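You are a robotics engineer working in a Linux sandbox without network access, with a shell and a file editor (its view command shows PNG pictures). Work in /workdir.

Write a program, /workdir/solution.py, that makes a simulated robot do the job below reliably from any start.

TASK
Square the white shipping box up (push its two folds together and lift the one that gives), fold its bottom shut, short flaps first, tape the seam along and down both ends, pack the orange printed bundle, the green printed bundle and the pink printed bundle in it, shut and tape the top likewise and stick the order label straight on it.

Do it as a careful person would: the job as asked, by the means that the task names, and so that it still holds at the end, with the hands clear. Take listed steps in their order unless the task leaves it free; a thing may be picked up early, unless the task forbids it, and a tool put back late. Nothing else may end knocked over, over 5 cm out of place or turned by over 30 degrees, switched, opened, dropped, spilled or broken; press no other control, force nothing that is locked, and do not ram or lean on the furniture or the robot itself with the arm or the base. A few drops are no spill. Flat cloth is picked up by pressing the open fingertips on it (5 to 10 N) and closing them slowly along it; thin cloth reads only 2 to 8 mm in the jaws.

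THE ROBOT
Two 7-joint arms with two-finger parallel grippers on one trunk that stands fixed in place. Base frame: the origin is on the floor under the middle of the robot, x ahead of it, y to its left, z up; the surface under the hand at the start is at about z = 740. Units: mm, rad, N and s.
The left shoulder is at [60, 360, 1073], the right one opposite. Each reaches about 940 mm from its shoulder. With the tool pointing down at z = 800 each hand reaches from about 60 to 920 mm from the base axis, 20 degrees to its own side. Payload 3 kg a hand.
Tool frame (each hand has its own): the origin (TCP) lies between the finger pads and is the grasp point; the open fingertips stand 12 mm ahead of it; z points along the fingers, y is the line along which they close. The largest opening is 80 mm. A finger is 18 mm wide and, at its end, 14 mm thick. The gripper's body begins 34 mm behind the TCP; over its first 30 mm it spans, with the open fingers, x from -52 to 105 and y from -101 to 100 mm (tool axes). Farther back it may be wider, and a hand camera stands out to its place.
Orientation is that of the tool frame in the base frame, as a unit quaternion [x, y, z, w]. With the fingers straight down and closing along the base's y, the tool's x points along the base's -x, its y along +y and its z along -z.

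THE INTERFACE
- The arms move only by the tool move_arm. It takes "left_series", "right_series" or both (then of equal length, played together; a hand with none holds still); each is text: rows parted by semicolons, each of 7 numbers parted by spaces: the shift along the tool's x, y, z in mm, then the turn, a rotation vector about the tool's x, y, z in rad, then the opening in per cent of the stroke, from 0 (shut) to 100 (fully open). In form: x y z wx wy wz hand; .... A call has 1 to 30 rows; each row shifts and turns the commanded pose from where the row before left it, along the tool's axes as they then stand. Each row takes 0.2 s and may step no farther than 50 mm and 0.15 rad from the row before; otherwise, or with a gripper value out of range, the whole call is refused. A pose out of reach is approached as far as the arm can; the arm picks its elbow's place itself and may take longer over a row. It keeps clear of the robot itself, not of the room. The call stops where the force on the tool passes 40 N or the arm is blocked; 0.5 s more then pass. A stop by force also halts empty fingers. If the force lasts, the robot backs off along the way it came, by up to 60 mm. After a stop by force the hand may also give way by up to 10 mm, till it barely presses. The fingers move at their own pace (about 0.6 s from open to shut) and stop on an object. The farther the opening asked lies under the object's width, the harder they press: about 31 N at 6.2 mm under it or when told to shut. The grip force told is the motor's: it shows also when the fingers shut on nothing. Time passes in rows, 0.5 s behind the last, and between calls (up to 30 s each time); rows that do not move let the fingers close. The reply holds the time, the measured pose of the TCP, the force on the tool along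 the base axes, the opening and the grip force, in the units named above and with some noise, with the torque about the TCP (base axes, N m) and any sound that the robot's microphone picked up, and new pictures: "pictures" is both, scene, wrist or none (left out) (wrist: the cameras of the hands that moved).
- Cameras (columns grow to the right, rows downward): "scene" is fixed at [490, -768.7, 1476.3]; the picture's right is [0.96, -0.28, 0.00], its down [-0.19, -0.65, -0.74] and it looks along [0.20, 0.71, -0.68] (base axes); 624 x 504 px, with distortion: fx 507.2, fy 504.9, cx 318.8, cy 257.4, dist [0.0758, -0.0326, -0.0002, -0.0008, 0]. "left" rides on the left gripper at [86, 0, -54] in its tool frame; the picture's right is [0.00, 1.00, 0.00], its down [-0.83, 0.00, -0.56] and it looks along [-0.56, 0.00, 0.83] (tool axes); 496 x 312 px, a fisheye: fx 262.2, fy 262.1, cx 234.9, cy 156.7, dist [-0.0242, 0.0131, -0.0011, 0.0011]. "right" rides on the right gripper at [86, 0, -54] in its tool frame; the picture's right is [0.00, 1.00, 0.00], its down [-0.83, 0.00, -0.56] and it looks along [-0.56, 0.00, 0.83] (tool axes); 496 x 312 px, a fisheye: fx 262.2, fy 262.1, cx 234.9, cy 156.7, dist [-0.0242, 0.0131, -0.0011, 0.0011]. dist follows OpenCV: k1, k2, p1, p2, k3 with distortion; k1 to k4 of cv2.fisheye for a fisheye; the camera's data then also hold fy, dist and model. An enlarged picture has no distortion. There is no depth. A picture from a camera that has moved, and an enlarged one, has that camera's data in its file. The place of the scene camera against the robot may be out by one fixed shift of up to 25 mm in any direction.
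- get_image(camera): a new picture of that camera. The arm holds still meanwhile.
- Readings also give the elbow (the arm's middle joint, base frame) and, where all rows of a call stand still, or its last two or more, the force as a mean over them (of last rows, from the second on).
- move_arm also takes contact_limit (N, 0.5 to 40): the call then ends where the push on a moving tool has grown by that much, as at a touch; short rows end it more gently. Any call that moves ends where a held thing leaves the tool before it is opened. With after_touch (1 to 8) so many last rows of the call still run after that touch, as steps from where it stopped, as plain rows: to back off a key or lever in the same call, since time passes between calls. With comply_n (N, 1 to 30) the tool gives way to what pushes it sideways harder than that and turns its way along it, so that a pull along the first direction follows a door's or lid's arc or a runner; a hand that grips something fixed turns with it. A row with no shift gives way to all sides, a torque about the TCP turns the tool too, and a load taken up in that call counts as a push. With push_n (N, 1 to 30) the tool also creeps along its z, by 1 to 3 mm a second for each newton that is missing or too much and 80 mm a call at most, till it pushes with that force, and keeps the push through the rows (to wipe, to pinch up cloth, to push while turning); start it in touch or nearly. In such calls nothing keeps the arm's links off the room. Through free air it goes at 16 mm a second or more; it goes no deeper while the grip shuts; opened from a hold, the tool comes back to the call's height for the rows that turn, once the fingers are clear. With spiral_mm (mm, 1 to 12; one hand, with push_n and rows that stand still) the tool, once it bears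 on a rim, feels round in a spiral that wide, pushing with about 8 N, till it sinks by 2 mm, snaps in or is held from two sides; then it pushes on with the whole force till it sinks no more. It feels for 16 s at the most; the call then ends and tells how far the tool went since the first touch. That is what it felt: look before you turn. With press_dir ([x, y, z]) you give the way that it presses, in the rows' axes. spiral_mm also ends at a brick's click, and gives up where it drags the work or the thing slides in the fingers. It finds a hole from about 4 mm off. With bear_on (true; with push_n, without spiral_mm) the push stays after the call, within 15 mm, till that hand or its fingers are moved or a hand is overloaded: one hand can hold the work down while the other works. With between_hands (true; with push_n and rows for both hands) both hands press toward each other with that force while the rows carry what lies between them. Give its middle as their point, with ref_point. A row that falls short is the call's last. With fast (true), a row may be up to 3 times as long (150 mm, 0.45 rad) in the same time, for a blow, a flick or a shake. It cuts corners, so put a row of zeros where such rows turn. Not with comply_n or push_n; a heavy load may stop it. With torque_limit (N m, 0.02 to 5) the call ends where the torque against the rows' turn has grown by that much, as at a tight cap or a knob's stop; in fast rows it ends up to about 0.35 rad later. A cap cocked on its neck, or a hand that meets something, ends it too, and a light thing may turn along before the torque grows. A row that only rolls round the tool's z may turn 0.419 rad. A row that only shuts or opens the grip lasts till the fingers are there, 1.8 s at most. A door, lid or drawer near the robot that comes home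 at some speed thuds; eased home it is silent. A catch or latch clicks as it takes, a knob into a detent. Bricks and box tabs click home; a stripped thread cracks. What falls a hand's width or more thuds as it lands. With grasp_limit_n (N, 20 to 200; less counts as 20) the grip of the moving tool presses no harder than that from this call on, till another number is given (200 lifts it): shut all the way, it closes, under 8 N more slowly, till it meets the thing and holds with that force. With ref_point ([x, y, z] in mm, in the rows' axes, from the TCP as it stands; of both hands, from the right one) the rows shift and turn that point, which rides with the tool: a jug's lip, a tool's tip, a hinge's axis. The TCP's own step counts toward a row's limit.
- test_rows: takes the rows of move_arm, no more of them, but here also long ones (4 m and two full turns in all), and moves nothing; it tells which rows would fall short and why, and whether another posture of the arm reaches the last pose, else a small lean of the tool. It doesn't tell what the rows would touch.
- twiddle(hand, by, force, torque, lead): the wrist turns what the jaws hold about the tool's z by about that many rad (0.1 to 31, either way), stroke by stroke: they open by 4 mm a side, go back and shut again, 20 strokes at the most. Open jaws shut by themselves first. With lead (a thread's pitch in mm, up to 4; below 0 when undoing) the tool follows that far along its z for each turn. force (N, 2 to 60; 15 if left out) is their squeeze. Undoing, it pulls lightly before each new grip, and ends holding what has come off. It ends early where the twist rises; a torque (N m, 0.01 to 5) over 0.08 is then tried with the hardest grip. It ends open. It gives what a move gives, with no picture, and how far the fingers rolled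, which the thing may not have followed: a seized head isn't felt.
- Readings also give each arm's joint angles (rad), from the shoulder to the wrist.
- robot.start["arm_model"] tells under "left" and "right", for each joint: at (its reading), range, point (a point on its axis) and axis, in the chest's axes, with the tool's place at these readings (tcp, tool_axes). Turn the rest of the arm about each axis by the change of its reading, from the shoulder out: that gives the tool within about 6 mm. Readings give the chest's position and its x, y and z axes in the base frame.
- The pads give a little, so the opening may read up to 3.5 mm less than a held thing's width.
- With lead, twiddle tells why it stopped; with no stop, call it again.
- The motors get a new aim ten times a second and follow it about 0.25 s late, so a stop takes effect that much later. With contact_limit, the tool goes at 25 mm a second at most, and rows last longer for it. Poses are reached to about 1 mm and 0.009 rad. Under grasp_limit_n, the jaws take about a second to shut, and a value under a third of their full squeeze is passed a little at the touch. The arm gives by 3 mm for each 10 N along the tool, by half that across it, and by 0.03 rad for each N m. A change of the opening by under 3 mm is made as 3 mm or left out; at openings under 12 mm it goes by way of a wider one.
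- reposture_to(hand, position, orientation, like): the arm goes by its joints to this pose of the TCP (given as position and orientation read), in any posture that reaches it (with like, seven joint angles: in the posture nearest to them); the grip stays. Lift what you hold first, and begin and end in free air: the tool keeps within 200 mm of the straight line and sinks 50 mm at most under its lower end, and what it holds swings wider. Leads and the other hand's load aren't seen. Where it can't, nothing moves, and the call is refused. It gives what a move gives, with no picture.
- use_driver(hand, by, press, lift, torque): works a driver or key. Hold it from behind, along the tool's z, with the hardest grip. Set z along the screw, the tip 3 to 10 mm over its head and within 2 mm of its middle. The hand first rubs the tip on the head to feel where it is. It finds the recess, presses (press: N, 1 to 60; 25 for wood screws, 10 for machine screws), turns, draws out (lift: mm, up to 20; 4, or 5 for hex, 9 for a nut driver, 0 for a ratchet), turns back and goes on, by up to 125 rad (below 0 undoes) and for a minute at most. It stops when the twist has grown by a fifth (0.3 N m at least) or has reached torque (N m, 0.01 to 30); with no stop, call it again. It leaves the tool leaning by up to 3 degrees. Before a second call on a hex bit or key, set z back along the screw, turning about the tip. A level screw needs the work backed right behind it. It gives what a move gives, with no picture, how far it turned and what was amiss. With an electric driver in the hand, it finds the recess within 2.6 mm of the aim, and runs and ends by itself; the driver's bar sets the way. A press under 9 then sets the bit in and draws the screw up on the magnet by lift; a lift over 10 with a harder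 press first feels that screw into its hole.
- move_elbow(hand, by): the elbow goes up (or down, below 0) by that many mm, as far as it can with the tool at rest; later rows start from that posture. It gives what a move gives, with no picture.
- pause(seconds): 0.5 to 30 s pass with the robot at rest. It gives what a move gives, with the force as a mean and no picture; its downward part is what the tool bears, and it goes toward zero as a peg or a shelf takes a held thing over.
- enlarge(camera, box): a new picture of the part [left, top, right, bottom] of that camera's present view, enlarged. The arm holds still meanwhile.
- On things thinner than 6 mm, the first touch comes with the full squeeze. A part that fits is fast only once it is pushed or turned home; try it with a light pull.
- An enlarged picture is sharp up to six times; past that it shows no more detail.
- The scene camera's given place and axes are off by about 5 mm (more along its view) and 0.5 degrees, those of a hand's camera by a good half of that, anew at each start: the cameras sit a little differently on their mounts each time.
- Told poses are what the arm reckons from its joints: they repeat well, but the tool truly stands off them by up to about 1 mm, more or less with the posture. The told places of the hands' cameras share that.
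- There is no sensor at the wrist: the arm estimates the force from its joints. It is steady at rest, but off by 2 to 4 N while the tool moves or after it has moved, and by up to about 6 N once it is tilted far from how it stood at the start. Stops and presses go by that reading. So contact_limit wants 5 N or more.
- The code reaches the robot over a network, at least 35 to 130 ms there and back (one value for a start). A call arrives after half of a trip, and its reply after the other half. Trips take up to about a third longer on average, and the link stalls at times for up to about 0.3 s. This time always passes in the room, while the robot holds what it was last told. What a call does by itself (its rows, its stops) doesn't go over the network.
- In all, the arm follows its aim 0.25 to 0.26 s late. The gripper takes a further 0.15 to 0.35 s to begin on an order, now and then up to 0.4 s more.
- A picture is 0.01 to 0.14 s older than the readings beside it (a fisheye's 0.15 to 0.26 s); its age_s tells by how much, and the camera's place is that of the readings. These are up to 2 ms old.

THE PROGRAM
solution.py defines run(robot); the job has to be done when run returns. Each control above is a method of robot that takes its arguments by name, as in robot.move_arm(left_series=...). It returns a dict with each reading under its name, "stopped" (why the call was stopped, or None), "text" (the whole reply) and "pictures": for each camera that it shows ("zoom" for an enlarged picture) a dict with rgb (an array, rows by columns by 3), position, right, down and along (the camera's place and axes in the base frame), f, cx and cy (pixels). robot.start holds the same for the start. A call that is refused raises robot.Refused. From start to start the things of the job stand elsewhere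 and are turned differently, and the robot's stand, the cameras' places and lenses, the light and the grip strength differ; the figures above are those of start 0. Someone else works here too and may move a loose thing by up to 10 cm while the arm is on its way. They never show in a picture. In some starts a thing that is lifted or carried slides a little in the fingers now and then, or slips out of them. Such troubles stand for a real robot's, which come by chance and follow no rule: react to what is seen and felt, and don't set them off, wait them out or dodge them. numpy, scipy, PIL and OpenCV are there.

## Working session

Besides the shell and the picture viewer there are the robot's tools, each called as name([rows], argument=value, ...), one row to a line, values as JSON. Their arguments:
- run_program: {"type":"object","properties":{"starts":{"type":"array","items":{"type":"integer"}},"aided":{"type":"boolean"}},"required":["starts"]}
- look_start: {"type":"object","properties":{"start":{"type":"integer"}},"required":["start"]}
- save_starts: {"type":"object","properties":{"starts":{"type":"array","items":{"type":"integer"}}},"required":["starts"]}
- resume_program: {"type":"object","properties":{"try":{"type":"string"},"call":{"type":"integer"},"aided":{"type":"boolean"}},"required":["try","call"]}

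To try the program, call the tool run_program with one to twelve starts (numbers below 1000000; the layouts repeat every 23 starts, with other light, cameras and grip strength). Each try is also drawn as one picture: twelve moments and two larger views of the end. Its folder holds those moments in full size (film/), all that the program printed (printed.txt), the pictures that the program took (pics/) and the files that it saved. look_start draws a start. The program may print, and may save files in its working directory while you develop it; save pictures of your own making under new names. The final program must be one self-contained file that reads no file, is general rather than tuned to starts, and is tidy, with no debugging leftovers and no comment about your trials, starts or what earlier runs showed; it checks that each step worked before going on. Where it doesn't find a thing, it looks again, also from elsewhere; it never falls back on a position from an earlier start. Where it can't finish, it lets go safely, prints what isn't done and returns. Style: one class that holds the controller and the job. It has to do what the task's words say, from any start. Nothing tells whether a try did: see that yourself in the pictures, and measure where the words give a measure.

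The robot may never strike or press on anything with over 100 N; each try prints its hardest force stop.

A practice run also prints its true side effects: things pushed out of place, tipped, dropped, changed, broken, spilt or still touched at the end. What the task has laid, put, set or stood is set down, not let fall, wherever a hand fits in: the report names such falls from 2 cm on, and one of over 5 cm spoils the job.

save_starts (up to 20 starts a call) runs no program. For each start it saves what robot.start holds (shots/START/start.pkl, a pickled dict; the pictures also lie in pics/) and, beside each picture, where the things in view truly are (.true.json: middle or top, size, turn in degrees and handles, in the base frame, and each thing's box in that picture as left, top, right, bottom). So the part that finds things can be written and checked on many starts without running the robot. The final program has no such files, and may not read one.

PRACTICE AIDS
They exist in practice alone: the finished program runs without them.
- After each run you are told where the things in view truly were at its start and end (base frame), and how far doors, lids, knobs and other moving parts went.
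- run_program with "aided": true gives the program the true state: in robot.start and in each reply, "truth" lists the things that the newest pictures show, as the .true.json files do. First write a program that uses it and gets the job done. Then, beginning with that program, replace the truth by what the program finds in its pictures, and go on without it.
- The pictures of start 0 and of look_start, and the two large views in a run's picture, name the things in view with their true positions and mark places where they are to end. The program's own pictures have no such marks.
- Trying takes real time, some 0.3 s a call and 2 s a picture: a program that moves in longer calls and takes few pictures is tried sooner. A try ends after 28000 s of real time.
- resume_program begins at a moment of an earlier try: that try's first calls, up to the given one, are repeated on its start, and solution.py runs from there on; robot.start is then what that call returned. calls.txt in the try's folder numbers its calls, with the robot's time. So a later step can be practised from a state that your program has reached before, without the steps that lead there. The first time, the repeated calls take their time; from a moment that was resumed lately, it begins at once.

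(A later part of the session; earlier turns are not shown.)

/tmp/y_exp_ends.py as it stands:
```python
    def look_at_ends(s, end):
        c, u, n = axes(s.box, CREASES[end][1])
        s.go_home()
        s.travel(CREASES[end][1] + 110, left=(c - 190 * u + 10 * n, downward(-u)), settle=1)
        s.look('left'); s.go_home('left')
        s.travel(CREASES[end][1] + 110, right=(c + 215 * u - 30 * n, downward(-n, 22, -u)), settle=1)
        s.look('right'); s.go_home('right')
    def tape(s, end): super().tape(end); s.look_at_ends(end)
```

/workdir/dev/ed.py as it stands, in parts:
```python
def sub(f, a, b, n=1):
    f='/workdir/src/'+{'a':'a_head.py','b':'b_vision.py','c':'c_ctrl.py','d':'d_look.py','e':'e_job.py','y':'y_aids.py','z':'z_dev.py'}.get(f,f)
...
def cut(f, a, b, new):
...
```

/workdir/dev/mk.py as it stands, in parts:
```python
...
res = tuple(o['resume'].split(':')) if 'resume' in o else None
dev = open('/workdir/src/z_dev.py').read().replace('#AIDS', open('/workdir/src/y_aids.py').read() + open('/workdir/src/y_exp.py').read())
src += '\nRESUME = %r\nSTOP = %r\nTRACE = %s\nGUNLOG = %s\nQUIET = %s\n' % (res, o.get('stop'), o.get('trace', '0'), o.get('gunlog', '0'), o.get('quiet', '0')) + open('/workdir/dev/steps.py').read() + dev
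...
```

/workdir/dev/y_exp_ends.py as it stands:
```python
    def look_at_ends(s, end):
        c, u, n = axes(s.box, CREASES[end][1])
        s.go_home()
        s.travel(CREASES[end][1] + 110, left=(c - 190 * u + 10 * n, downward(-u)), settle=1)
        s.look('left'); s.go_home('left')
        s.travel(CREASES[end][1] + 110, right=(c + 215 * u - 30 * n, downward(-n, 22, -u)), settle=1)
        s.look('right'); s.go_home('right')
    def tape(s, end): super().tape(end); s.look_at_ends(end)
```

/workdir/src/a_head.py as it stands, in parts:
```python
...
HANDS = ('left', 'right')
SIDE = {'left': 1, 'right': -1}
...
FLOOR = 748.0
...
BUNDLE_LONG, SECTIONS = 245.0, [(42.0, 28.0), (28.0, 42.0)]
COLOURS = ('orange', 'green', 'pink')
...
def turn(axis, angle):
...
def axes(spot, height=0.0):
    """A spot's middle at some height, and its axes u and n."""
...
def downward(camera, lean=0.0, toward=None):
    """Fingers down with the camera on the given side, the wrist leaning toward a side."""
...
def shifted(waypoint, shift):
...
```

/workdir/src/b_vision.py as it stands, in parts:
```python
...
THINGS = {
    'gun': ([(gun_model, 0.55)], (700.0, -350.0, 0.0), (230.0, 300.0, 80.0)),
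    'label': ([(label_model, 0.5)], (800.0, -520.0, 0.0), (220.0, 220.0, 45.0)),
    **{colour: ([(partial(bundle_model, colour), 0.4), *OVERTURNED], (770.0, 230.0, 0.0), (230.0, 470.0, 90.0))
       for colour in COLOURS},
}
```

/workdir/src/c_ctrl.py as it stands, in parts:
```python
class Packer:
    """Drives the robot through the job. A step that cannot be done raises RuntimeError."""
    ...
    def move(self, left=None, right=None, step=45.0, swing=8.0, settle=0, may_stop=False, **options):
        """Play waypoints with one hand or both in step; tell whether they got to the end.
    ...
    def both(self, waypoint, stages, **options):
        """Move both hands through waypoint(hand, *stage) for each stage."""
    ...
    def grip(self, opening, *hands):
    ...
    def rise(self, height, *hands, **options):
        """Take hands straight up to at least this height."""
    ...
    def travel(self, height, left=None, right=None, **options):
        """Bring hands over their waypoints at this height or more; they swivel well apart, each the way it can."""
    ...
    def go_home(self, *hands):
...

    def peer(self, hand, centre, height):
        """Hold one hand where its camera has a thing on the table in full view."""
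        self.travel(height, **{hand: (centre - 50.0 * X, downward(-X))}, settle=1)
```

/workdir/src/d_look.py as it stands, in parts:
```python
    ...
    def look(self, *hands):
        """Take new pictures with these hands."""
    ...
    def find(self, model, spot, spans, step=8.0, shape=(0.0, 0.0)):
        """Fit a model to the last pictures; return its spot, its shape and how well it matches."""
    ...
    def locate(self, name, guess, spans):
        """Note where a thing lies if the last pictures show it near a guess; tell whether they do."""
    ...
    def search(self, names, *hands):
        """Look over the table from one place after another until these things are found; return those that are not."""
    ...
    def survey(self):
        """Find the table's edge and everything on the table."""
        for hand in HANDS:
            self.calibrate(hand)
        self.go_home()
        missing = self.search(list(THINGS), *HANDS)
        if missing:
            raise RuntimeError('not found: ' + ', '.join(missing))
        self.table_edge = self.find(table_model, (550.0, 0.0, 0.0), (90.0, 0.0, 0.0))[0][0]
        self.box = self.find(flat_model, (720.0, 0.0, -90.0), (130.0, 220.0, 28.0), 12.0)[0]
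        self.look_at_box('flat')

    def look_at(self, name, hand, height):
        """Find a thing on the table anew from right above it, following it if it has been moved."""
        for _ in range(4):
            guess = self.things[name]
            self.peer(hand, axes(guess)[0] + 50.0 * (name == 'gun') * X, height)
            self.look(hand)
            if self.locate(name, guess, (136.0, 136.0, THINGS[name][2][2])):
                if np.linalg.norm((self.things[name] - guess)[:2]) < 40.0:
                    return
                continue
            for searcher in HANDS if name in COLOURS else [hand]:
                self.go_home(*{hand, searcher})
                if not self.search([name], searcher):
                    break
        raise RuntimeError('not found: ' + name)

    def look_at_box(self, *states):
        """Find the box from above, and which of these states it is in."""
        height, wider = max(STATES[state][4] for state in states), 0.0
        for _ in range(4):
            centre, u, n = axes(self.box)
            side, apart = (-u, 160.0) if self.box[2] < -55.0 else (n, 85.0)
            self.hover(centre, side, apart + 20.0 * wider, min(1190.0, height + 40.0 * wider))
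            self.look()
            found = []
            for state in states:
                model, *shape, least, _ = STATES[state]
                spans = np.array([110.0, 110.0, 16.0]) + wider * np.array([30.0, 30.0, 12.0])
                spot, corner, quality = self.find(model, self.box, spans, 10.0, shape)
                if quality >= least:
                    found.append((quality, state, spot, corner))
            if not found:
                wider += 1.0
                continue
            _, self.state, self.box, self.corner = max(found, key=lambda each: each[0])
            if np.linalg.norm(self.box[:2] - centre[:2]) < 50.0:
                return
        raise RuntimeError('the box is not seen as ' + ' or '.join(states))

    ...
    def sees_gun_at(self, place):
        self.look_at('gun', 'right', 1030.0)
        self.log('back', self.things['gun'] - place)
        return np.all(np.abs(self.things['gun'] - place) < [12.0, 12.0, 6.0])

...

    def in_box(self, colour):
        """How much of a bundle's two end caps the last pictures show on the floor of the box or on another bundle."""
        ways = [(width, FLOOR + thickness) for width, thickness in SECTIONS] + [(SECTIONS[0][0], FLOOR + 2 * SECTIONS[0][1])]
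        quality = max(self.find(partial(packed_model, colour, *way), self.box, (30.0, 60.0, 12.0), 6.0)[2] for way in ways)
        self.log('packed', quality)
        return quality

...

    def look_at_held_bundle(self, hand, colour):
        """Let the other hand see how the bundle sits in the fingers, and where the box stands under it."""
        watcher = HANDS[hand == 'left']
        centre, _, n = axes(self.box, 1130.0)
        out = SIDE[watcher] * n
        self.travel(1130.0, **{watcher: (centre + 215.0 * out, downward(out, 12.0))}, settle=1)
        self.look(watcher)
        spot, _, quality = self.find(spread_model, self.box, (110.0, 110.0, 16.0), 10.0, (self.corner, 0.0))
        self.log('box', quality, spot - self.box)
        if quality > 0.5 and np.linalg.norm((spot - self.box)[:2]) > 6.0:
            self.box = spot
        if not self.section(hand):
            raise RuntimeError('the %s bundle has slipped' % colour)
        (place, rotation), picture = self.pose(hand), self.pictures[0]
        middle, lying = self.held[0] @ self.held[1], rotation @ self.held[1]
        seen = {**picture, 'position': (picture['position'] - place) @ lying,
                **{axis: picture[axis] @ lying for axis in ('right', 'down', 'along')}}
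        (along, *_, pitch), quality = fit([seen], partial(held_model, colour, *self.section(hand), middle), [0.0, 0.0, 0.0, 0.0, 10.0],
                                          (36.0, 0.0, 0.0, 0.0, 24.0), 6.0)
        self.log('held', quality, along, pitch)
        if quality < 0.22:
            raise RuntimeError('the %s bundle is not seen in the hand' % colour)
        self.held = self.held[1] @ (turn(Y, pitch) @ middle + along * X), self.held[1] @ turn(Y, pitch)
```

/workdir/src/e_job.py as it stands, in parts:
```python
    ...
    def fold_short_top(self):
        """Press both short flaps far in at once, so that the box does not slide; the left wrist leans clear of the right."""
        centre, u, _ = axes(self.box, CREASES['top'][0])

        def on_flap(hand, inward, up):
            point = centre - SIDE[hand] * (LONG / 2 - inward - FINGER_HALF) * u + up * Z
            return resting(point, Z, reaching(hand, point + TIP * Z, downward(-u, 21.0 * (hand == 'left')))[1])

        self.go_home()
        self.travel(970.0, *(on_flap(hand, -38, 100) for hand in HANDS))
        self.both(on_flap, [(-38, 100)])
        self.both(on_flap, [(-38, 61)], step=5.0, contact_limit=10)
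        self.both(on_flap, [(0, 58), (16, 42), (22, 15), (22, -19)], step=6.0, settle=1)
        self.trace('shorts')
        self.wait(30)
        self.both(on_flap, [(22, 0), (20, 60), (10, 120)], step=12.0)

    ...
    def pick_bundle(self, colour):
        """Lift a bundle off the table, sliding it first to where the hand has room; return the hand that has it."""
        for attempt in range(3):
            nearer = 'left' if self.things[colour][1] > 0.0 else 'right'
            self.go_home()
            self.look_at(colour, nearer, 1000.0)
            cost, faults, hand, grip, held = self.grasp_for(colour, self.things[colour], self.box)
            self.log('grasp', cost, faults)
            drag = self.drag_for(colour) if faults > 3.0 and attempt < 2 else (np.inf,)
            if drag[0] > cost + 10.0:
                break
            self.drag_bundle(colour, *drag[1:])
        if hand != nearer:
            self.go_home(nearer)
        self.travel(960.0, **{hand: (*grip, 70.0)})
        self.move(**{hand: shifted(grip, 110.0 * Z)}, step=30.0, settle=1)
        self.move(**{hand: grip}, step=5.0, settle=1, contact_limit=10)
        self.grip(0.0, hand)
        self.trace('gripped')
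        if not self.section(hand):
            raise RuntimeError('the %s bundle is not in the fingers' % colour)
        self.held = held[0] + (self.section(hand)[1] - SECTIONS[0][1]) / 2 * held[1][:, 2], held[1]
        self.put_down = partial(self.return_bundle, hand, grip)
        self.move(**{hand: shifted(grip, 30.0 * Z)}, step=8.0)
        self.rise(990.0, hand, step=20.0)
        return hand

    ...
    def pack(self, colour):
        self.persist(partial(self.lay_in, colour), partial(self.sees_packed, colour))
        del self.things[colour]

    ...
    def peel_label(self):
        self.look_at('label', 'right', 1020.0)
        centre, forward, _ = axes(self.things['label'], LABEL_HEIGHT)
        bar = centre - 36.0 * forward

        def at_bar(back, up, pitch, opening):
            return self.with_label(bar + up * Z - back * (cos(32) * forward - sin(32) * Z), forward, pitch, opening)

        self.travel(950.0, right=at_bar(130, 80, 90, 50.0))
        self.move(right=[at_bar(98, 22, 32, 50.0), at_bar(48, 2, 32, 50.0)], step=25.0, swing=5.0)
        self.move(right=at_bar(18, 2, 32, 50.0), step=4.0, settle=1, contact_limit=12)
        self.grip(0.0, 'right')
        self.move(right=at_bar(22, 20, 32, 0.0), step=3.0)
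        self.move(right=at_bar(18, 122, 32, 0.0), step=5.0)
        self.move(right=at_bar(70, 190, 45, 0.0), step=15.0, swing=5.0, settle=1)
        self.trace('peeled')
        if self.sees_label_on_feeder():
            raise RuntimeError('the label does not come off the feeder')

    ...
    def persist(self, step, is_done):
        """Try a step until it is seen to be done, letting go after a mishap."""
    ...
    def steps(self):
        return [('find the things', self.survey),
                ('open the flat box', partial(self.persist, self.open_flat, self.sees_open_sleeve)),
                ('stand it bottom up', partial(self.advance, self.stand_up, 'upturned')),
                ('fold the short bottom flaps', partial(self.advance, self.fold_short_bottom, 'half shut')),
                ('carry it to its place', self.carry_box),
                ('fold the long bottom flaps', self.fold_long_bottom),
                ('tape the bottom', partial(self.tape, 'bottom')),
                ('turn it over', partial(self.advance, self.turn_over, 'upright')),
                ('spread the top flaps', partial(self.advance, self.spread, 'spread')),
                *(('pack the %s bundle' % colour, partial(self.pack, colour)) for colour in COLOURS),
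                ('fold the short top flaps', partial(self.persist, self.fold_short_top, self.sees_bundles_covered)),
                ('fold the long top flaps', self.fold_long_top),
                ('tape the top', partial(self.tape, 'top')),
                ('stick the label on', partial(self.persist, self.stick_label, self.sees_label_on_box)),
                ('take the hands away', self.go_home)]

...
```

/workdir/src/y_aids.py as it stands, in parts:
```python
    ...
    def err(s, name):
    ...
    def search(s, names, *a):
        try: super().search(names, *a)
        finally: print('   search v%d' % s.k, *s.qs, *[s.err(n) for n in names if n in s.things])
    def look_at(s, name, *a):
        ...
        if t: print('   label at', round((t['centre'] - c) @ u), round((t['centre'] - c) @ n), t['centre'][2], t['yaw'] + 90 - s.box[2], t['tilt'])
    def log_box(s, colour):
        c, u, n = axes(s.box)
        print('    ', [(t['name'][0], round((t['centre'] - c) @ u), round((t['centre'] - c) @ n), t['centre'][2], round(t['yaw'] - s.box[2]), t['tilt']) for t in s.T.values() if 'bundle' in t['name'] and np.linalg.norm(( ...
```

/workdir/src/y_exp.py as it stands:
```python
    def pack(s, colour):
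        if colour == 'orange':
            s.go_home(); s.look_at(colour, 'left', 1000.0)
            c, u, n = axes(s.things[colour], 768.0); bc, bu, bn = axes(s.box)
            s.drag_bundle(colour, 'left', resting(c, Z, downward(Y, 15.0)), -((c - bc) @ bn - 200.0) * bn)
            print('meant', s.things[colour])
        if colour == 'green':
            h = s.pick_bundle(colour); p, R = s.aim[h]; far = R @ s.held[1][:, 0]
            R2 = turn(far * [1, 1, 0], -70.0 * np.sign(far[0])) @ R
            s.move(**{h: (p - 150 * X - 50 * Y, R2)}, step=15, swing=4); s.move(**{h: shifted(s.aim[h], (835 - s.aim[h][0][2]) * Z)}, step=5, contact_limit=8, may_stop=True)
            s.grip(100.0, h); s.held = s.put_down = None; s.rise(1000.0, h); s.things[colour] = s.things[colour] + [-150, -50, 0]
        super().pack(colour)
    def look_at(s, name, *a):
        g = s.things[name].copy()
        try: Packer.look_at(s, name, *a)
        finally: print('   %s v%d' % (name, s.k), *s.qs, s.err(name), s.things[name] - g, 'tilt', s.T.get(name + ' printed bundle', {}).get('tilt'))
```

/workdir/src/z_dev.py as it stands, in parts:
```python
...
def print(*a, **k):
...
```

```bash
cd /workdir/dev; cat > tmp_e.py <<'E'
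from ed import *
cut('d', "    def look_at(self, name", "    def look_at_box", '''    def look_at(self, name, height):
        """Find a thing on the table anew from right above it, following it if it has been moved."""
        hands = HANDS if name in COLOURS else ['right']
        for _ in range(4):
            guess = self.things[name]
            hand = max(hands, key=lambda each: SIDE[each] * guess[1])
            self.travel(height, **{hand: (axes(guess)[0] - 50.0 * (name != 'gun') * X, downward(-X))}, settle=1)
            self.look(hand)
            found = self.locate(name, guess, (136.0, 136.0, THINGS[name][2][2]))
            if found and np.linalg.norm((self.things[name] - guess)[:2]) < 40.0:
                return
            self.go_home(hand)
            for hand in hands:
                if not found:
                    found = not self.search([name], hand)
                    self.go_home(hand)
            if not found:
                break
        raise RuntimeError('not found: ' + name)

''')
cut('c', "    def peer(", None, "")
sub('d', "self.look_at('gun', 'right', 1030.0)", "self.look_at('gun', 1030.0)")
sub('e', "self.look_at('gun', 'right', 1030.0)", "self.look_at('gun', 1030.0)", 0)
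sub('e', "self.look_at('label', 'right', 1020.0)", "self.look_at('label', 1020.0)")
sub('e', """            nearer = 'left' if self.things[colour][1] > 0.0 else 'right'
            self.go_home()
            self.look_at(colour, nearer, 1000.0)
""", """            self.go_home()
            self.look_at(colour, 1000.0)
""")
sub('e', """        if hand != nearer:
            self.go_home(nearer)
""", """        self.go_home(HANDS[hand == 'left'])
""")
cut('d', "    def in_box(", "    def look_at_held_bundle", '''    def faces_in_box(self):
        """The bundles' faces that the last pictures show on the floor of the box or on another bundle."""
        flat = [(SECTIONS[0][0], FLOOR + layers * SECTIONS[0][1]) for layers in (1, 2)]
        models = [(colour, partial(packed_model, colour, *way), 0.25) for colour in COLOURS for way in flat]
        models += [('plain', partial(overturned_model, *way), 0.4) for way in (*flat, (SECTIONS[1][0], FLOOR + SECTIONS[1][1]))]
        return {face for face, model, least in models if self.find(model, self.box, (30.0, 60.0, 12.0), 6.0)[2] > least}

    def sees_in_box(self, faces):
        self.look_at_box('spread')
        self.log_box(faces)
        return bool(faces & self.faces_in_box())

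''')
sub('e', """        self.persist(partial(self.lay_in, colour), partial(self.sees_packed, colour))
""", """        faces = {colour} | ({'plain'} - self.faces_in_box())
        self.persist(partial(self.lay_in, colour), partial(self.sees_in_box, faces))
""")
sub('e', "partial(self.persist, self.fold_short_top, self.sees_bundles_covered)", "partial(self.persist, self.fold_short_top, lambda: not self.sees_in_box({*COLOURS}))")
sub('e', """        self.both(on_flap, [(0, 58), (16, 42), (22, 15), (22, -19)], step=6.0, settle=1)
""", """        self.both(on_flap, [(0, 58), (16, 42), (22, 15), (22, -7)], step=6.0)
        self.both(on_flap, [(22, -19)], step=4.0, settle=1, contact_limit=20, may_stop=True)
""")
sub('y', """        try: super().search(names, *a)
""", """        try: return super().search(names, *a)
""")
sub('y', """    def log_box(s, colour):
""", """    def faces_in_box(s):
        s.qs = []; r = super().faces_in_box(); print('    faces', r, *s.qs); return r
    def log_box(s, colour):
""")
open('/workdir/src/y_exp.py','w').write('''    def pack(s, colour):
        if not s.pictures: s.look_at_box('spread')
        if colour in ('orange', 'green'):
            h = s.pick_bundle(colour); p, R = s.aim[h]; far = R @ s.held[1][:, 0]
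            R2 = turn(far * [1, 1, 0], (-70.0 if colour == 'green' else -55) * np.sign(far[0])) @ R
            d = [-150, -50, 0] if colour == 'green' else [-30, 0, 0]
            s.move(**{h: (p + d, R2)}, step=15, swing=4); s.move(**{h: shifted(s.aim[h], ((835 if colour == 'green' else 795) - s.aim[h][0][2]) * Z)}, step=5, contact_limit=8, may_stop=True)
            s.grip(100.0, h); s.held = s.put_down = None; s.rise(1000.0, h); s.things[colour] = s.things[colour] + d
            s.go_home(); s.look_at_box('spread')
        super().pack(colour)
    def look_at(s, name, *a):
        g = s.things[name].copy()
        try: Packer.look_at(s, name, *a)
        finally: print('   %s v%d' % (name, s.k), *s.qs, s.err(name), s.things[name] - g, 'tilt', s.T.get(name + ' printed bundle', {}).get('tilt'))
''')
E
python3 tmp_e.py; cd ..; python3 dev/mk.py resume=088_start19:orange stop=tape2; tail -5 src/c_ctrl.py
```

```text
resume 088_start19 call 204
    def hover(self, centre, side, apart, height):
        """Hold both hands above a thing, their cameras looking in from two sides."""
        self.travel(height, *((centre + SIDE[hand] * apart * side, downward(SIDE[hand] * side)) for hand in HANDS),
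                    settle=1)
```

resume_program(try="088_start19", call=204, aided=true)

```text
start 19: the program ran to its end; ended at 1094 s after 237 calls; force stops 0; side effects: order box back top is still touched; order box front top is still touched; picture: runs/091_start19/film.png
truly, at the start (base frame, mm): white shipping box middle [682.0, -6.0, 742.0], turned -83.0 degrees; orange printed bundle middle [747.0, 210.0, 754.0], turned 3.0 degrees; white shipping box inside top [642.0, -11.0, 823.0], turned -83.0 degrees; green printed bundle middle [927.0, 296.0, 754.0], turned -178.0 degrees; pink printed bundle middle [785.0, 449.0, 754.0], turned -8.0 degrees; order label middle [737.0, -538.0, 815.0], turned -81.0 degrees; white shipping box back bottom flap middle [615.0, -175.0, 751.0], turned to 0.0 degrees (shut 90.0, open 0.0); white shipping box right bottom flap middle [625.0, -229.0, 745.0], turned to -0.0 degrees (shut 90.0, open 0.0); white shipping box back wall middle [700.0, -165.0, 751.0], turned to 178.0 degrees (shut 90.0, open 0.0); white shipping box right wall middle [707.0, -220.0, 745.0], turned to 2.0 degrees (shut 90.0, open 0.0); white shipping box front bottom flap middle [596.0, -16.0, 742.0], turned to 0.0 degrees (shut 90.0, open 0.0); white shipping box back top flap middle [786.0, -155.0, 751.0], turned to 0.0 degrees (shut 90.0, open 0.0); white shipping box left bottom flap middle [593.0, 39.0, 748.0], turned to 0.0 degrees (shut 90.0, open 0.0); white shipping box left wall middle [675.0, 49.0, 748.0], turned to 2.0 degrees (shut 90.0, open 0.0); red tape gun middle [802.0, -348.0, 769.0], turned -9.0 degrees; white shipping box left top flap middle [757.0, 59.0, 748.0], turned to 0.0 degrees (shut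 90.0, open 0.0)
truly, at the end (base frame, mm): white shipping box middle [669.0, -143.0, 787.0], turned 165.0 degrees; orange printed bundle middle [700.0, -13.0, 761.0], turned 168.0 degrees; white shipping box inside top [690.0, -64.0, 748.0], turned 165.0 degrees; green printed bundle middle [690.0, -58.0, 761.0], turned -14.0 degrees; pink printed bundle middle [677.0, -105.0, 761.0], turned 165.0 degrees; order label middle [737.0, -538.0, 815.0], turned -81.0 degrees; white shipping box right top flap middle [597.0, -38.0, 829.0], turned to 90.0 degrees (shut 90.0, open 0.0); white shipping box right wall middle [558.0, -27.0, 787.0], turned to 89.4 degrees (shut 90.0, open 0.0); white shipping box back top flap middle [700.0, -24.0, 833.0], turned to 90.3 degrees (shut 90.0, open 0.0); white shipping box front top flap middle [679.0, -104.0, 833.0], turned to 90.3 degrees (shut 90.0, open 0.0); white shipping box back wall middle [710.0, 15.0, 787.0], turned to 90.6 degrees (shut 90.0, open 0.0); white shipping box left top flap middle [782.0, -89.0, 829.0], turned to 90.0 degrees (shut 90.0, open 0.0); white shipping box left wall middle [822.0, -100.0, 787.0], turned to 89.4 degrees (shut 90.0, open 0.0); red tape gun middle [801.0, -347.0, 769.0], turned -9.0 degrees; box leaflet middle [1084.0, -18.0, 873.0], turned -92.0 degrees; label feeder middle [763.0, -534.0, 777.0], turned -81.0 degrees
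truly, parts that move: white shipping box back bottom flap turns from 90 (shut) to 0 (open) degrees: 0 at the start, 0 to 90.3 on the way, 90 at the end; white shipping box right bottom flap turns from 90 (shut) to 0 (open) degrees: -0 at the start, -0 to 90.9 on the way, 89.7 at the end; white shipping box back wall turns from 90 (shut) to 0 (open) degrees: 178 at the start, 90.6 to 178 on the way, 90.6 at the end; white shipping box right wall turns from 90 (shut) to 0 (open) degrees: 2 at the start, 2 to 89.4 on the way, 89.4 at the end; white shipping box front bottom flap turns from 90 (shut) to 0 (open) degrees: 0 at the start, 0 to 90.3 on the way, 90.3 at the end; white shipping box back top flap turns from 90 (shut) to 0 (open) degrees: 0 at the start, -80 to 90.3 on the way, 90.3 at the end; white shipping box left bottom flap turns from 90 (shut) to 0 (open) degrees: 0 at the start, 0 to 91.1 on the way, 89.7 at the end; white shipping box left wall turns from 90 (shut) to 0 (open) degrees: 2 at the start, 2 to 89.4 on the way, 89.4 at the end
x 0.90 [ 2.2 -0.5  0. ]; held 0.59 -1.50 0.25; true slip [-1.4 -0.7  0.6] 9
   spread v27 0.97 [688.2 -61.5 -16.9] d[ 0  6 -2] c76  
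     [('o', -1, 34, 761.0, 183, 0)]
    faces {'orange'} 0.89 0.24 0.00 0.00 0.00 0.00 0.40 0.15 0.23
== green 256
   green v28 0.66 e[-1 -1 -1] [2.4 1.  0. ] tilt 0
 grasp 32.92 0.00;   spread v29 0.94 [688.7 -61.5 -17. ] d[0 0 0] c76  
    faces {'plain', 'orange'} 0.90 0.25 0.00 0.00 0.00 0.00 0.40 0.17 0.24
   green v31 0.33 0.72 e[-1  0  0] [  6.6 -84.4   2.3] tilt 180
 grasp 45.47 0.00; 
  RETRY lay_in the green bundle is not in the fingers;   spread v32 0.97 [688.7 -62.  -17. ] d[0 0 0] c76  
     [('o', -2, 34, 761.0, 183, 0)]
    faces {'plain', 'orange'} 0.90 0.26 0.00 0.00 0.00 0.00 0.40 0.16 0.24
   green v34 0.19 0.25 0.72 e[-1 -1  0] [ 14.  -45.4  -9. ] tilt 90
 grasp 157.61 23.60;   green v36 0.97 e[-2 -1  0] [ -7.  -68.2   0. ] tilt 0
 grasp 104.94 13.25;   green v37 0.98 e[-1 -1  0] [ 1.  -2.  -0.3] tilt 0
 grasp 28.18 0.00; box 0.74 [0.5 0.8 0.3]; held 0.63 0.00 4.15; true slip [-0.3 -0.6 -3.1] 13
   spread v39 0.93 [688.7 -60.2 -16.9] d[0 2 0] c76  
     [('o', -2, 49, 761.0, 184, 0), ('g', 1, -2, 761.0, 3, 0)]
    faces {'green', 'orange'} 0.80 0.27 0.72 0.18 0.00 0.00 0.32 0.17 0.23
== pink 364
    faces {'green', 'orange'} 0.80 0.27 0.72 0.18 0.00 0.00 0.32 0.17 0.23
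   pink v40 1.00 e[-2 -1  0] [0.4 2.  0. ] tilt 0
 grasp 27.36 0.00;  !! call 377 stopped in row 4 (left hand): the held thing left the tool; the commanded pose is now the measured one []
 
  RETRY lay_in stopped in row 4 (left hand): the held thing left the tool; the commanded pose is now the measured one;   spread v41 0.93 [688.7 -60.2 -17. ] d[0 0 0] c76  
     [('o', -2, 49, 761.0, 184, 0), ('g', 1, -2, 761.0, 3, 0)]
    faces {'green', 'orange'} 0.79 0.26 0.72 0.20 0.00 0.00 0.32 0.16 0.24
   pink v42 1.00 e[-2  0  0] [ 1.   2.6 -5.1] tilt 0
 grasp 27.93 0.00; box 0.69 [ 2.  -1.2  0. ]; held 0.66 -3.00 0.02; true slip [-2.9 -0.7  0.2] 15
   spread v44 0.92 [686.7 -65.2 -16.4] d[-2 -5  1] c76  
     [('o', -2, 52, 761.0, 183, 0), ('g', 1, 6, 761.0, 1, 0), ('p', 1, -43, 761.0, 180, 0)]
    faces {'green', 'orange', 'pink'} 0.76 0.26 0.69 0.17 0.83 0.19 0.35 0.16 0.17
== shorts 409
   spread v45 0.88 [686.2 -65.2 -16.4] d[0 0 0] c76  
     [('o', -2, 52, 761.0, 183, 0), ('g', 1, 5, 761.0, 1, 0), ('p', 1, -43, 761.0, 180, 0)]
    faces set() 0.12 0.08 0.00 0.00 0.02 0.02 0.21 0.18 0.14
== top 422
 held flaps 0.76 [3.6 1.2 0.9];== tape2 441
```

```bash
cd /workdir; head -c 700 runs/091_start19/detail.txt; echo; grep -n "pick_bundle\|grip\|look " runs/091_start19/log.txt | sed -n '18,44p' | sed 's/ j\[[^]]*\]//g' | cut -c1-170
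```

```text
== orange 204
   spread v22 0.93 [688.7 -67.  -15.3] d[0 0 0] c77  
   orange v23 0.97 e[-2 -1 -1] [ 0.   0.6 -0.3] tilt 0
 grasp 32.90 0.00;   spread v24 0.93 [688.2 -67.  -15.3] d[0 0 0] c76  
    faces set() 0.02 0.02 0.00 0.00 0.00 0.00 0.15 0.10 0.11
   orange v25 0.94 e[-2 -1  0] [  2.6 -24.4   5.9] tilt 0
 grasp 34.22 0.00; box 0.90 [ 2.2 -0.5  0. ]; held 0.59 -1.50 0.25; true slip [-1.4 -0.7  0.6] 9
   spread v27 0.97 [688.2 -61.5 -16.9] d[ 0  6 -2] c76  
     [('o', -1, 34, 761.0, 183, 0)]
    faces {'orange'} 0.89 0.24 0.00 0.00 0.00 0.00 0.40 0.15 0.23
== green 256
   green v28 0.66 e[-1 -1 -1] [2.4 1.  0. ] tilt 0
 grasp 32.92 0.00;   spread v29 0.94 [688.7 -61.5 -17. ] d[0 0 0] 
51:255 t620 look [ 713 15 1089] f[-0.7 2.2 -0.4] w48 | [ 666 -149 1090] f[ 0.4 -1. -0.3] w0 | 
52:256 t620 look [ 713 15 1089] f[-0.7 2.2 -0.4] w48 | [ 666 -149 1090] f[ 0.4 -1. -0.3] w0 | 
57:261 t630 look [871 294 998] f[-0.6 0. -0.5] w48 | [ 520 -300 1130] f[ 1.3 0. -0.8] w0 | 
61:265 t640 pick_bundle [879 294 874] f[ 0. 0.2 -0.7] w56 | [ 520 -300 1130] f[ 0.5 -0.6 -0.3] w0 | 
62:266 t645 pick_bundle [878 295 765] f[-0.9 0.4 -0.5] w56 | [ 520 -300 1130] f[ 0.6 -0.6 -0.4] w0 | 
63:267 t647 grip [878 295 765] f[ 0. 1. -0.6] w42 | [ 520 -300 1130] f[ 0.5 -0.8 -0.2] w0 | 
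64:268 t648 pick_bundle [878 295 795] f[-0.7 -0.1 -3.5] w42 | [ 520 -300 1130] f[ 0.1 -0.9 -0.5] w0 | 
69:273 t664 grip [728 244 836] f[ 1.3 -0.3 0.9] w80 | [ 520 -300 1130] f[ 0.4 -1.3 -1.3] w0 | 
75:279 t677 look [ 713 18 1090] f[-0.1 0.6 -0.7] w80 | [ 664 -144 1089] f[ 0.6 -0.7 -0.9] w0 | 
76:280 t677 look [ 713 18 1090] f[-0.1 0.6 -0.7] w80 | [ 664 -144 1089] f[ 0.6 -0.7 -0.9] w0 | 
81:285 t686 look [ 726 244 1000] f[ 0. 1.6 -1.3] w80 | [ 520 -300 1130] f[-0.6 -1. 1.3] w0 | 
85:289 t693 look [732 161 999] f[ 0.3 1.1 -1. ] w80 | [ 520 -300 1130] f[-0.5 -1.3 0.2] w0 | 
89:293 t698 pick_bundle [848 168 876] f[ 0. 0.8 -0.6] w56 | [ 520 -300 1130] f[-0.3 -0.7 0.8] w0 | 
90:294 t703 pick_bundle [849 167 770] f[-1.4 0.3 6.1] w56 | [ 520 -300 1130] f[-0.4 -1. 0.7] w0 | 
91:295 t705 grip [848 168 766] f[0.6 0.3 0. ] w0 | [ 520 -300 1130] f[-0.1 -0.2 0.5] w0 | 
97:301 t718 look [ 714 20 1088] f[ 0. 0.5 -1.4] w48 | [ 665 -143 1089] f[-0.2 -0.3 0.4] w48 | 
98:302 t718 look [ 714 20 1088] f[ 0. 0.5 -1.4] w48 | [ 665 -143 1089] f[-0.2 -0.3 0.4] w48 | 
103:307 t728 look [ 733 161 1000] f[ 0.8 0.6 -0.9] w48 | [ 520 -300 1130] f[ 1.5 -1.1 -0.7] w48 | 
107:311 t735 look [ 747 116 1000] f[-0.1 0.7 -0.3] w48 | [ 520 -300 1130] f[-0.4 -1.7 -1.1] w48 | 
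121:325 t768 look [755 205 999] f[-0.5 0. -1. ] w0 | [ 520 -300 1130] f[-0.3 -0.3 -0.1] w48 | 
125:329 t774 look [746 136 997] f[-0.7 1.3 -0.1] w0 | [ 520 -300 1130] f[-1. -0.1 -0.8] w48 | 
139:343 t806 look [750 185 998] f[-0.2 0.7 -0.7] w0 | [ 520 -300 1130] f[-0.4 -0.7 0. ] w48 | 
143:347 t811 pick_bundle [848 180 873] f[ 0.4 1.7 -0.8] w56 | [ 520 -300 1130] f[ 0. -0.7 -2.3] w48 | 
144:348 t816 pick_bundle [848 180 763] f[-0.7 0.9 0.1] w56 | [ 520 -300 1130] f[ 0.1 -0.7 -2.3] w48 | 
145:349 t819 grip [848 180 763] f[-1.8 0.5 -0.2] w42 | [ 520 -300 1130] f[ 0. -0.9 -2.3] w48 | 
146:350 t820 pick_bundle [848 181 793] f[-0.1 0.1 -3.6] w42 | [ 520 -300 1130] f[ 0.2 -0.7 -2.4] w48 | 
151:355 t836 look [647 -56 990] f[-0.2 1.3 -2.7] w42 | [ 626 -268 1130] f[ 0.5 -0.9 0.2] w48 | 
```

```bash
cd /workdir; sed -i "s/partial(overturned_model, \*way), 0.4) for way/partial(overturned_model, *way), 0.47) for way/" src/d_look.py; python3 - <<'E'
s=open('/workdir/src/y_exp.py').read()
s=s.replace("if colour in ('orange', 'green'):","if colour in ('pink', 'green'):").replace("(-70.0 if colour == 'green' else -55)","(-70.0 if colour == 'green' else -70)").replace("(835 if colour == 'green' else 795)","(835 if colour == 'green' else 812)").replace("[-30, 0, 0]","[0, -60, 0]")
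open('/workdir/src/y_exp.py','w').write(s)
E
python3 dev/mk.py resume=091_start19:green stop=tape2
```

```text
resume 091_start19 call 256
```

resume_program(try="091_start19", call=256, aided=true)

```text
start 19: the program ran to its end; ended at 1073 s after 177 calls; force stops 0; side effects: order box back top is still touched; order box front top is still touched; picture: runs/092_start19/film.png
truly, at the start (base frame, mm): white shipping box middle [682.0, -6.0, 742.0], turned -83.0 degrees; orange printed bundle middle [747.0, 210.0, 754.0], turned 3.0 degrees; white shipping box inside top [642.0, -11.0, 823.0], turned -83.0 degrees; green printed bundle middle [927.0, 296.0, 754.0], turned -178.0 degrees; pink printed bundle middle [785.0, 449.0, 754.0], turned -8.0 degrees; order label middle [737.0, -538.0, 815.0], turned -81.0 degrees; white shipping box back bottom flap middle [615.0, -175.0, 751.0], turned to 0.0 degrees (shut 90.0, open 0.0); white shipping box right bottom flap middle [625.0, -229.0, 745.0], turned to -0.0 degrees (shut 90.0, open 0.0); white shipping box back wall middle [700.0, -165.0, 751.0], turned to 178.0 degrees (shut 90.0, open 0.0); white shipping box right wall middle [707.0, -220.0, 745.0], turned to 2.0 degrees (shut 90.0, open 0.0); white shipping box front bottom flap middle [596.0, -16.0, 742.0], turned to 0.0 degrees (shut 90.0, open 0.0); white shipping box back top flap middle [786.0, -155.0, 751.0], turned to 0.0 degrees (shut 90.0, open 0.0); white shipping box left bottom flap middle [593.0, 39.0, 748.0], turned to 0.0 degrees (shut 90.0, open 0.0); white shipping box left wall middle [675.0, 49.0, 748.0], turned to 2.0 degrees (shut 90.0, open 0.0); red tape gun middle [802.0, -348.0, 769.0],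 turned -9.0 degrees; white shipping box left top flap middle [757.0, 59.0, 748.0], turned to 0.0 degrees (shut 90.0, open 0.0)
truly, at the end (base frame, mm): white shipping box middle [670.0, -141.0, 787.0], turned 165.0 degrees; orange printed bundle middle [702.0, -12.0, 761.0], turned 166.0 degrees; white shipping box inside top [692.0, -62.0, 748.0], turned 165.0 degrees; green printed bundle middle [690.0, -54.0, 761.0], turned -15.0 degrees; pink printed bundle middle [678.0, -98.0, 761.0], turned 165.0 degrees; order label middle [737.0, -538.0, 815.0], turned -81.0 degrees; white shipping box right top flap middle [598.0, -36.0, 829.0], turned to 90.0 degrees (shut 90.0, open 0.0); white shipping box right wall middle [559.0, -26.0, 787.0], turned to 89.4 degrees (shut 90.0, open 0.0); white shipping box back top flap middle [701.0, -22.0, 833.0], turned to 90.3 degrees (shut 90.0, open 0.0); white shipping box front top flap middle [681.0, -102.0, 833.0], turned to 90.3 degrees (shut 90.0, open 0.0); white shipping box back wall middle [712.0, 17.0, 787.0], turned to 90.6 degrees (shut 90.0, open 0.0); white shipping box front bottom flap middle [681.0, -102.0, 742.0], turned to 90.0 degrees (shut 90.0, open 0.0); white shipping box left top flap middle [784.0, -87.0, 829.0], turned to 90.0 degrees (shut 90.0, open 0.0); white shipping box left wall middle [823.0, -97.0, 787.0], turned to 89.4 degrees (shut 90.0, open 0.0); red tape gun middle [801.0, -347.0, 769.0], turned -9.0 degrees; box leaflet middle [1084.0, -18.0, 873.0], turned -92.0 degrees
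truly, parts that move: white shipping box back bottom flap turns from 90 (shut) to 0 (open) degrees: 0 at the start, 0 to 90.3 on the way, 90 at the end; white shipping box right bottom flap turns from 90 (shut) to 0 (open) degrees: -0 at the start, -0 to 90.9 on the way, 89.7 at the end; white shipping box back wall turns from 90 (shut) to 0 (open) degrees: 178 at the start, 90.6 to 178 on the way, 90.6 at the end; white shipping box right wall turns from 90 (shut) to 0 (open) degrees: 2 at the start, 2 to 89.4 on the way, 89.4 at the end; white shipping box front bottom flap turns from 90 (shut) to 0 (open) degrees: 0 at the start, 0 to 90.3 on the way, 90 at the end; white shipping box back top flap turns from 90 (shut) to 0 (open) degrees: 0 at the start, -80 to 90.3 on the way, 90.3 at the end; white shipping box left bottom flap turns from 90 (shut) to 0 (open) degrees: 0 at the start, 0 to 91.1 on the way, 89.7 at the end; white shipping box left wall turns from 90 (shut) to 0 (open) degrees: 2 at the start, 2 to 89.4 on the way, 89.4 at the end
== green 256
   spread v28 0.98 [688.7 -61.5 -16.9] d[0 0 0] c76  
   green v29 0.66 e[-1 -1 -1] [2.6 0.6 0. ] tilt 0
 grasp 32.92 0.00;   spread v30 0.95 [688.7 -61.5 -16.9] d[0 0 0] c76  
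    faces {'orange'} 0.90 0.25 0.00 0.00 0.00 0.00 0.40 0.16 0.24
   green v32 0.98 e[-1 -1  0] [ -5.  -41.6  -2.6] tilt 0
 grasp 27.18 0.00; 
  RETRY lay_in stopped in row 22 (left hand): the force on the tool changed by as much as was asked; the commanded pose now lies on the row's line, as far along as the tool got;   spread v33 0.97 [688.7 -61.5 -16.9] d[0 0 0] c76  
     [('o', -1, 34, 761.0, 183, 0)]
    faces {'orange'} 0.88 0.25 0.00 0.00 0.00 0.00 0.39 0.17 0.23
   green v35 0.95 e[-2  1  0] [ 14.6 -55.4  -0.3] tilt 0
 grasp 80.34 6.86;   green v36 0.97 e[-1  0 -1] [ 1.6 -1.   0. ] tilt 0
 grasp 25.07 0.00; box 0.74 [ 0.8 -0.8  0. ]; held 0.68 -1.50 0.62; true slip [-2.  -0.8 -1. ] 9
   spread v38 0.93 [689.2 -60.2 -17. ] d[0 1 0] c76  
     [('o', -2, 47, 761.0, 182, 0), ('g', -2, 1, 761.0, 1, 0)]
    faces {'green', 'orange'} 0.84 0.24 0.68 0.17 0.00 0.00 0.33 0.14 0.19
== pink 348
   pink v39 1.00 e[-1 -1  0] [1.6 1.6 0. ] tilt 0
 grasp 27.37 0.00;   spread v40 0.93 [688.7 -59.8 -17. ] d[0 0 0] c76  
    faces {'green', 'orange'} 0.83 0.26 0.68 0.16 0.00 0.00 0.33 0.14 0.21
   pink v42 1.00 e[-1  0 -1] [ 29.6 -43.4  -6.5] tilt 0
 grasp 26.09 0.00; box 0.71 [ 1.8 -1.8  0. ]; held 0.83 0.30 0.62; true slip [-0.7  0.5  0.5] 10
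   spread v44 0.94 [687.9 -63.  -16.6] d[-1 -3  0] c76  
     [('o', -1, 50, 761.0, 181, 0), ('g', -2, 6, 761.0, 1, 0), ('p', -2, -40, 761.0, 180, 0)]
    faces {'pink', 'green', 'orange'} 0.75 0.25 0.64 0.16 0.84 0.19 0.39 0.16 0.17
== shorts 400
   spread v45 0.89 [687.4 -63.5 -16.6] d[0 0 0] c76  
     [('o', -2, 49, 761.0, 181, 0), ('g', -2, 6, 761.0, 1, 0), ('p', -1, -39, 761.0, 180, 0)]
    faces set() 0.14 0.08 0.01 0.00 0.00 0.00 0.20 0.18 0.15
== top 413
 held flaps 0.76 [3.5 1.5 1.5];== tape2 433
```

```bash
cd /workdir; cat > src/y_exp.py <<'E'
    def pack(s, colour):
        if not s.pictures: s.look_at_box('spread'); s.things['green'] = np.array([780., 170., 0.])
        super().pack(colour)
    def look_at(s, name, *a):
        g = s.things[name].copy()
        try: Packer.look_at(s, name, *a)
        finally: print('   %s v%d' % (name, s.k), *s.qs, s.err(name), s.things[name] - g, 'tilt', s.T.get(name + ' printed bundle', {}).get('tilt'))
E
python3 dev/mk.py resume=091_start19:green stop=top
```

```text
resume 091_start19 call 256
```

resume_program(try="091_start19", call=280, aided=true)

```text
start 19: the program ran to its end; ended at 931 s after 103 calls; force stops 0; side effects: none; picture: runs/093_start19/film.png
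truly, at the start (base frame, mm): white shipping box middle [682.0, -6.0, 742.0], turned -83.0 degrees; orange printed bundle middle [747.0, 210.0, 754.0], turned 3.0 degrees; white shipping box inside top [642.0, -11.0, 823.0], turned -83.0 degrees; green printed bundle middle [927.0, 296.0, 754.0], turned -178.0 degrees; pink printed bundle middle [785.0, 449.0, 754.0], turned -8.0 degrees; order label middle [737.0, -538.0, 815.0], turned -81.0 degrees; white shipping box back bottom flap middle [615.0, -175.0, 751.0], turned to 0.0 degrees (shut 90.0, open 0.0); white shipping box right bottom flap middle [625.0, -229.0, 745.0], turned to -0.0 degrees (shut 90.0, open 0.0); white shipping box back wall middle [700.0, -165.0, 751.0], turned to 178.0 degrees (shut 90.0, open 0.0); white shipping box right wall middle [707.0, -220.0, 745.0], turned to 2.0 degrees (shut 90.0, open 0.0); white shipping box front bottom flap middle [596.0, -16.0, 742.0], turned to 0.0 degrees (shut 90.0, open 0.0); white shipping box back top flap middle [786.0, -155.0, 751.0], turned to 0.0 degrees (shut 90.0, open 0.0); white shipping box left bottom flap middle [593.0, 39.0, 748.0], turned to 0.0 degrees (shut 90.0, open 0.0); white shipping box left wall middle [675.0, 49.0, 748.0], turned to 2.0 degrees (shut 90.0, open 0.0); red tape gun middle [802.0, -348.0, 769.0], turned -9.0 degrees; white shipping box left top flap middle [757.0, 59.0, 748.0], turned to 0.0 degrees (shut 90.0, open 0.0)
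truly, at the end (base frame, mm): white shipping box middle [666.0, -142.0, 787.0], turned 163.0 degrees; orange printed bundle middle [699.0, -19.0, 761.0], turned 167.0 degrees; white shipping box inside top [689.0, -64.0, 748.0], turned 163.0 degrees; green printed bundle middle [691.0, -54.0, 768.0], turned -13.0 degrees; pink printed bundle middle [673.0, -99.0, 761.0], turned 161.0 degrees; order label middle [737.0, -538.0, 815.0], turned -81.0 degrees; white shipping box back top flap middle [723.0, 53.0, 842.0], turned to -77.2 degrees (shut 90.0, open 0.0); white shipping box front top flap middle [654.0, -180.0, 841.0], turned to -78.0 degrees (shut 90.0, open 0.0); white shipping box right top flap middle [595.0, -35.0, 842.0], turned to 71.2 degrees (shut 90.0, open 0.0); white shipping box left top flap middle [783.0, -92.0, 842.0], turned to 71.2 degrees (shut 90.0, open 0.0); white shipping box back wall middle [712.0, 15.0, 787.0], turned to 90.5 degrees (shut 90.0, open 0.0); white shipping box right wall middle [558.0, -24.0, 787.0], turned to 89.5 degrees (shut 90.0, open 0.0); white shipping box left wall middle [820.0, -103.0, 787.0], turned to 89.5 degrees (shut 90.0, open 0.0); white shipping box front bottom flap middle [677.0, -103.0, 742.0], turned to 90.1 degrees (shut 90.0, open 0.0); white shipping box left bottom flap middle [781.0, -92.0, 746.0], turned to 89.8 degrees (shut 90.0, open 0.0); red tape gun middle [801.0, -347.0, 769.0], turned -9.0 degrees
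truly, parts that move: white shipping box back bottom flap turns from 90 (shut) to 0 (open) degrees: 0 at the start, 0 to 90.3 on the way, 90.2 at the end; white shipping box right bottom flap turns from 90 (shut) to 0 (open) degrees: -0 at the start, -0 to 90 on the way, 89.8 at the end; white shipping box back wall turns from 90 (shut) to 0 (open) degrees: 178 at the start, 90.5 to 178 on the way, 90.5 at the end; white shipping box right wall turns from 90 (shut) to 0 (open) degrees: 2 at the start, 2 to 89.5 on the way, 89.5 at the end; white shipping box front bottom flap turns from 90 (shut) to 0 (open) degrees: 0 at the start, 0 to 90.3 on the way, 90.1 at the end; white shipping box back top flap turns from 90 (shut) to 0 (open) degrees: 0 at the start, -77.4 to 0 on the way, -77.2 at the end; white shipping box left bottom flap turns from 90 (shut) to 0 (open) degrees: 0 at the start, 0 to 90 on the way, 89.8 at the end; white shipping box left wall turns from 90 (shut) to 0 (open) degrees: 2 at the start, 2 to 89.5 on the way, 89.5 at the end
resync left
resync right
== green 256
   spread v28 0.95 [688.7 -61.  -16.9] d[0 0 0] c76  
    faces {'orange'} 0.89 0.25 0.00 0.00 0.00 0.00 0.39 0.15 0.23
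   green v29 0.33 0.72 e[-2 -1  0] [  1.  -10.4   4. ] tilt 180
 grasp 45.53 0.00; 
  RETRY lay_in the green bundle is not in the fingers;   spread v30 0.97 [688.7 -61.  -16.9] d[0 0 0] c76  
     [('o', -1, 33, 761.0, 183, 0)]
    faces {'orange'} 0.90 0.25 0.00 0.00 0.00 0.00 0.40 0.14 0.25
   green v32 0.20 0.25 0.72 e[-2 -1  0] [ 14.2 -42.6 -10. ] tilt 90
 grasp 158.18 23.86;   green v33 0.19 0.25 0.72 e[ 0 -1  0] [  0.  -15.4   0. ] tilt 90
 grasp 28.13 0.00; box 0.78 [ 0.8 -1.2  0. ]; held 0.34 0.75 1.23; true slip [ 0.2 -0.7 -1. ] 91
   spread v35 0.97 [689.2 -61.  -16.9] d[0 0 0] c76  
     [('o', -2, 39, 761.0, 186, 0), ('g', 1, -12, 768.0, 3, 90)]
    faces {'orange', 'plain'} 0.82 0.25 0.03 0.03 0.00 0.00 0.46 0.17 0.67
== pink 321
    faces {'orange', 'plain'} 0.82 0.25 0.03 0.03 0.00 0.00 0.46 0.17 0.67
   pink v36 1.00 e[-1 -1  0] [1.6 2.  0. ] tilt 0
 grasp 27.37 0.00; box 0.68 [ 0.5 -0.5  0. ]; held 0.75 -0.75 0.47; true slip [-0.5 -0.4 -0.1] 11
   spread v38 0.95 [688.4 -62.2 -16.6] d[-1 -1  0] c76  
     [('o', -1, 45, 761.0, 184, 0), ('g', 1, 9, 768.0, 4, 90), ('p', -3, -39, 761.0, 178, 0)]
    faces {'pink', 'orange', 'plain'} 0.69 0.26 0.00 0.00 0.68 0.20 0.35 0.16 0.64
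== shorts 346
   spread v39 0.90 [687.7 -62.8 -16.8] d[-1  0  0] c76  
     [('o', -2, 45, 761.0, 184, 0), ('g', 1, 9, 768.0, 4, 90), ('p', -4, -39, 761.0, 178, 0)]
    faces set() 0.12 0.09 0.00 0.00 0.06 0.05 0.19 0.17 0.19
== top 359
```

```bash
cd /workdir; sed -i "s/partial(overturned_model, \*way), 0.47) for way/partial(overturned_model, *way), 0.5) for way/" src/d_look.py; cp dev/y_exp_ends.py src/y_exp.py; cd dev; cat ends.py; python3 ends.py 088_start4 088_start5 088_start16 088_start18 088_start19
```

```text
from lib import *
ims=[]
for run in sys.argv[1:]:
    for f in sorted(glob.glob('/workdir/runs/%s/v*ends.pkl'%run)):
        d=pickle.load(open(f,'rb')); (h,c),=d['pictures'].items(); top=913.7 if 'green' in d['things'] else 834.5
        o,u,n=axes(d['box'],top); s=-1 if h=='left' else 1; k=1.3
        a=np.arange(-85,85,1/k); b=np.arange(15,-100,-1/k)
        x,y=project(c,o+s*137.5*u+a[None,:,None]*n+b[:,None,None]*Z)
        im=np.ascontiguousarray(cv2.remap(c['rgb'],x.astype(np.float32),y.astype(np.float32),cv2.INTER_CUBIC)[:,:,::-1])
        for z in range(0,100,10): cv2.line(im,(0,int((15+z)*k)),(12 if z%50==0 else 5,int((15+z)*k)),(0,255,255),1)
        cv2.putText(im,'%s %s %s'%(run.split('start')[1],'bot' if top>900 else 'top','near' if s<0 else 'far'),(14,10),0,0.4,(255,0,0),1); ims.append(im)
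mont(ims,min(8,len(ims)))
```

View /workdir/pics/m.png

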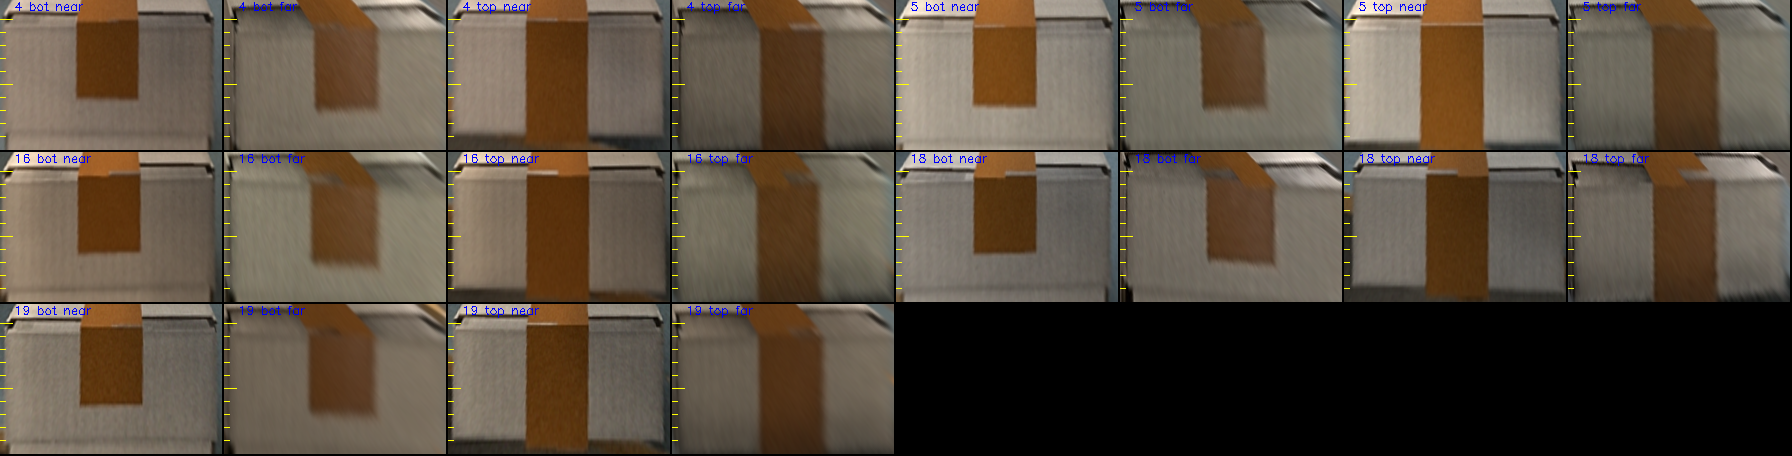

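```bash
cd /workdir; : > src/y_exp.py; python3 dev/mk.py quiet=1
```

```text
(no output)
```

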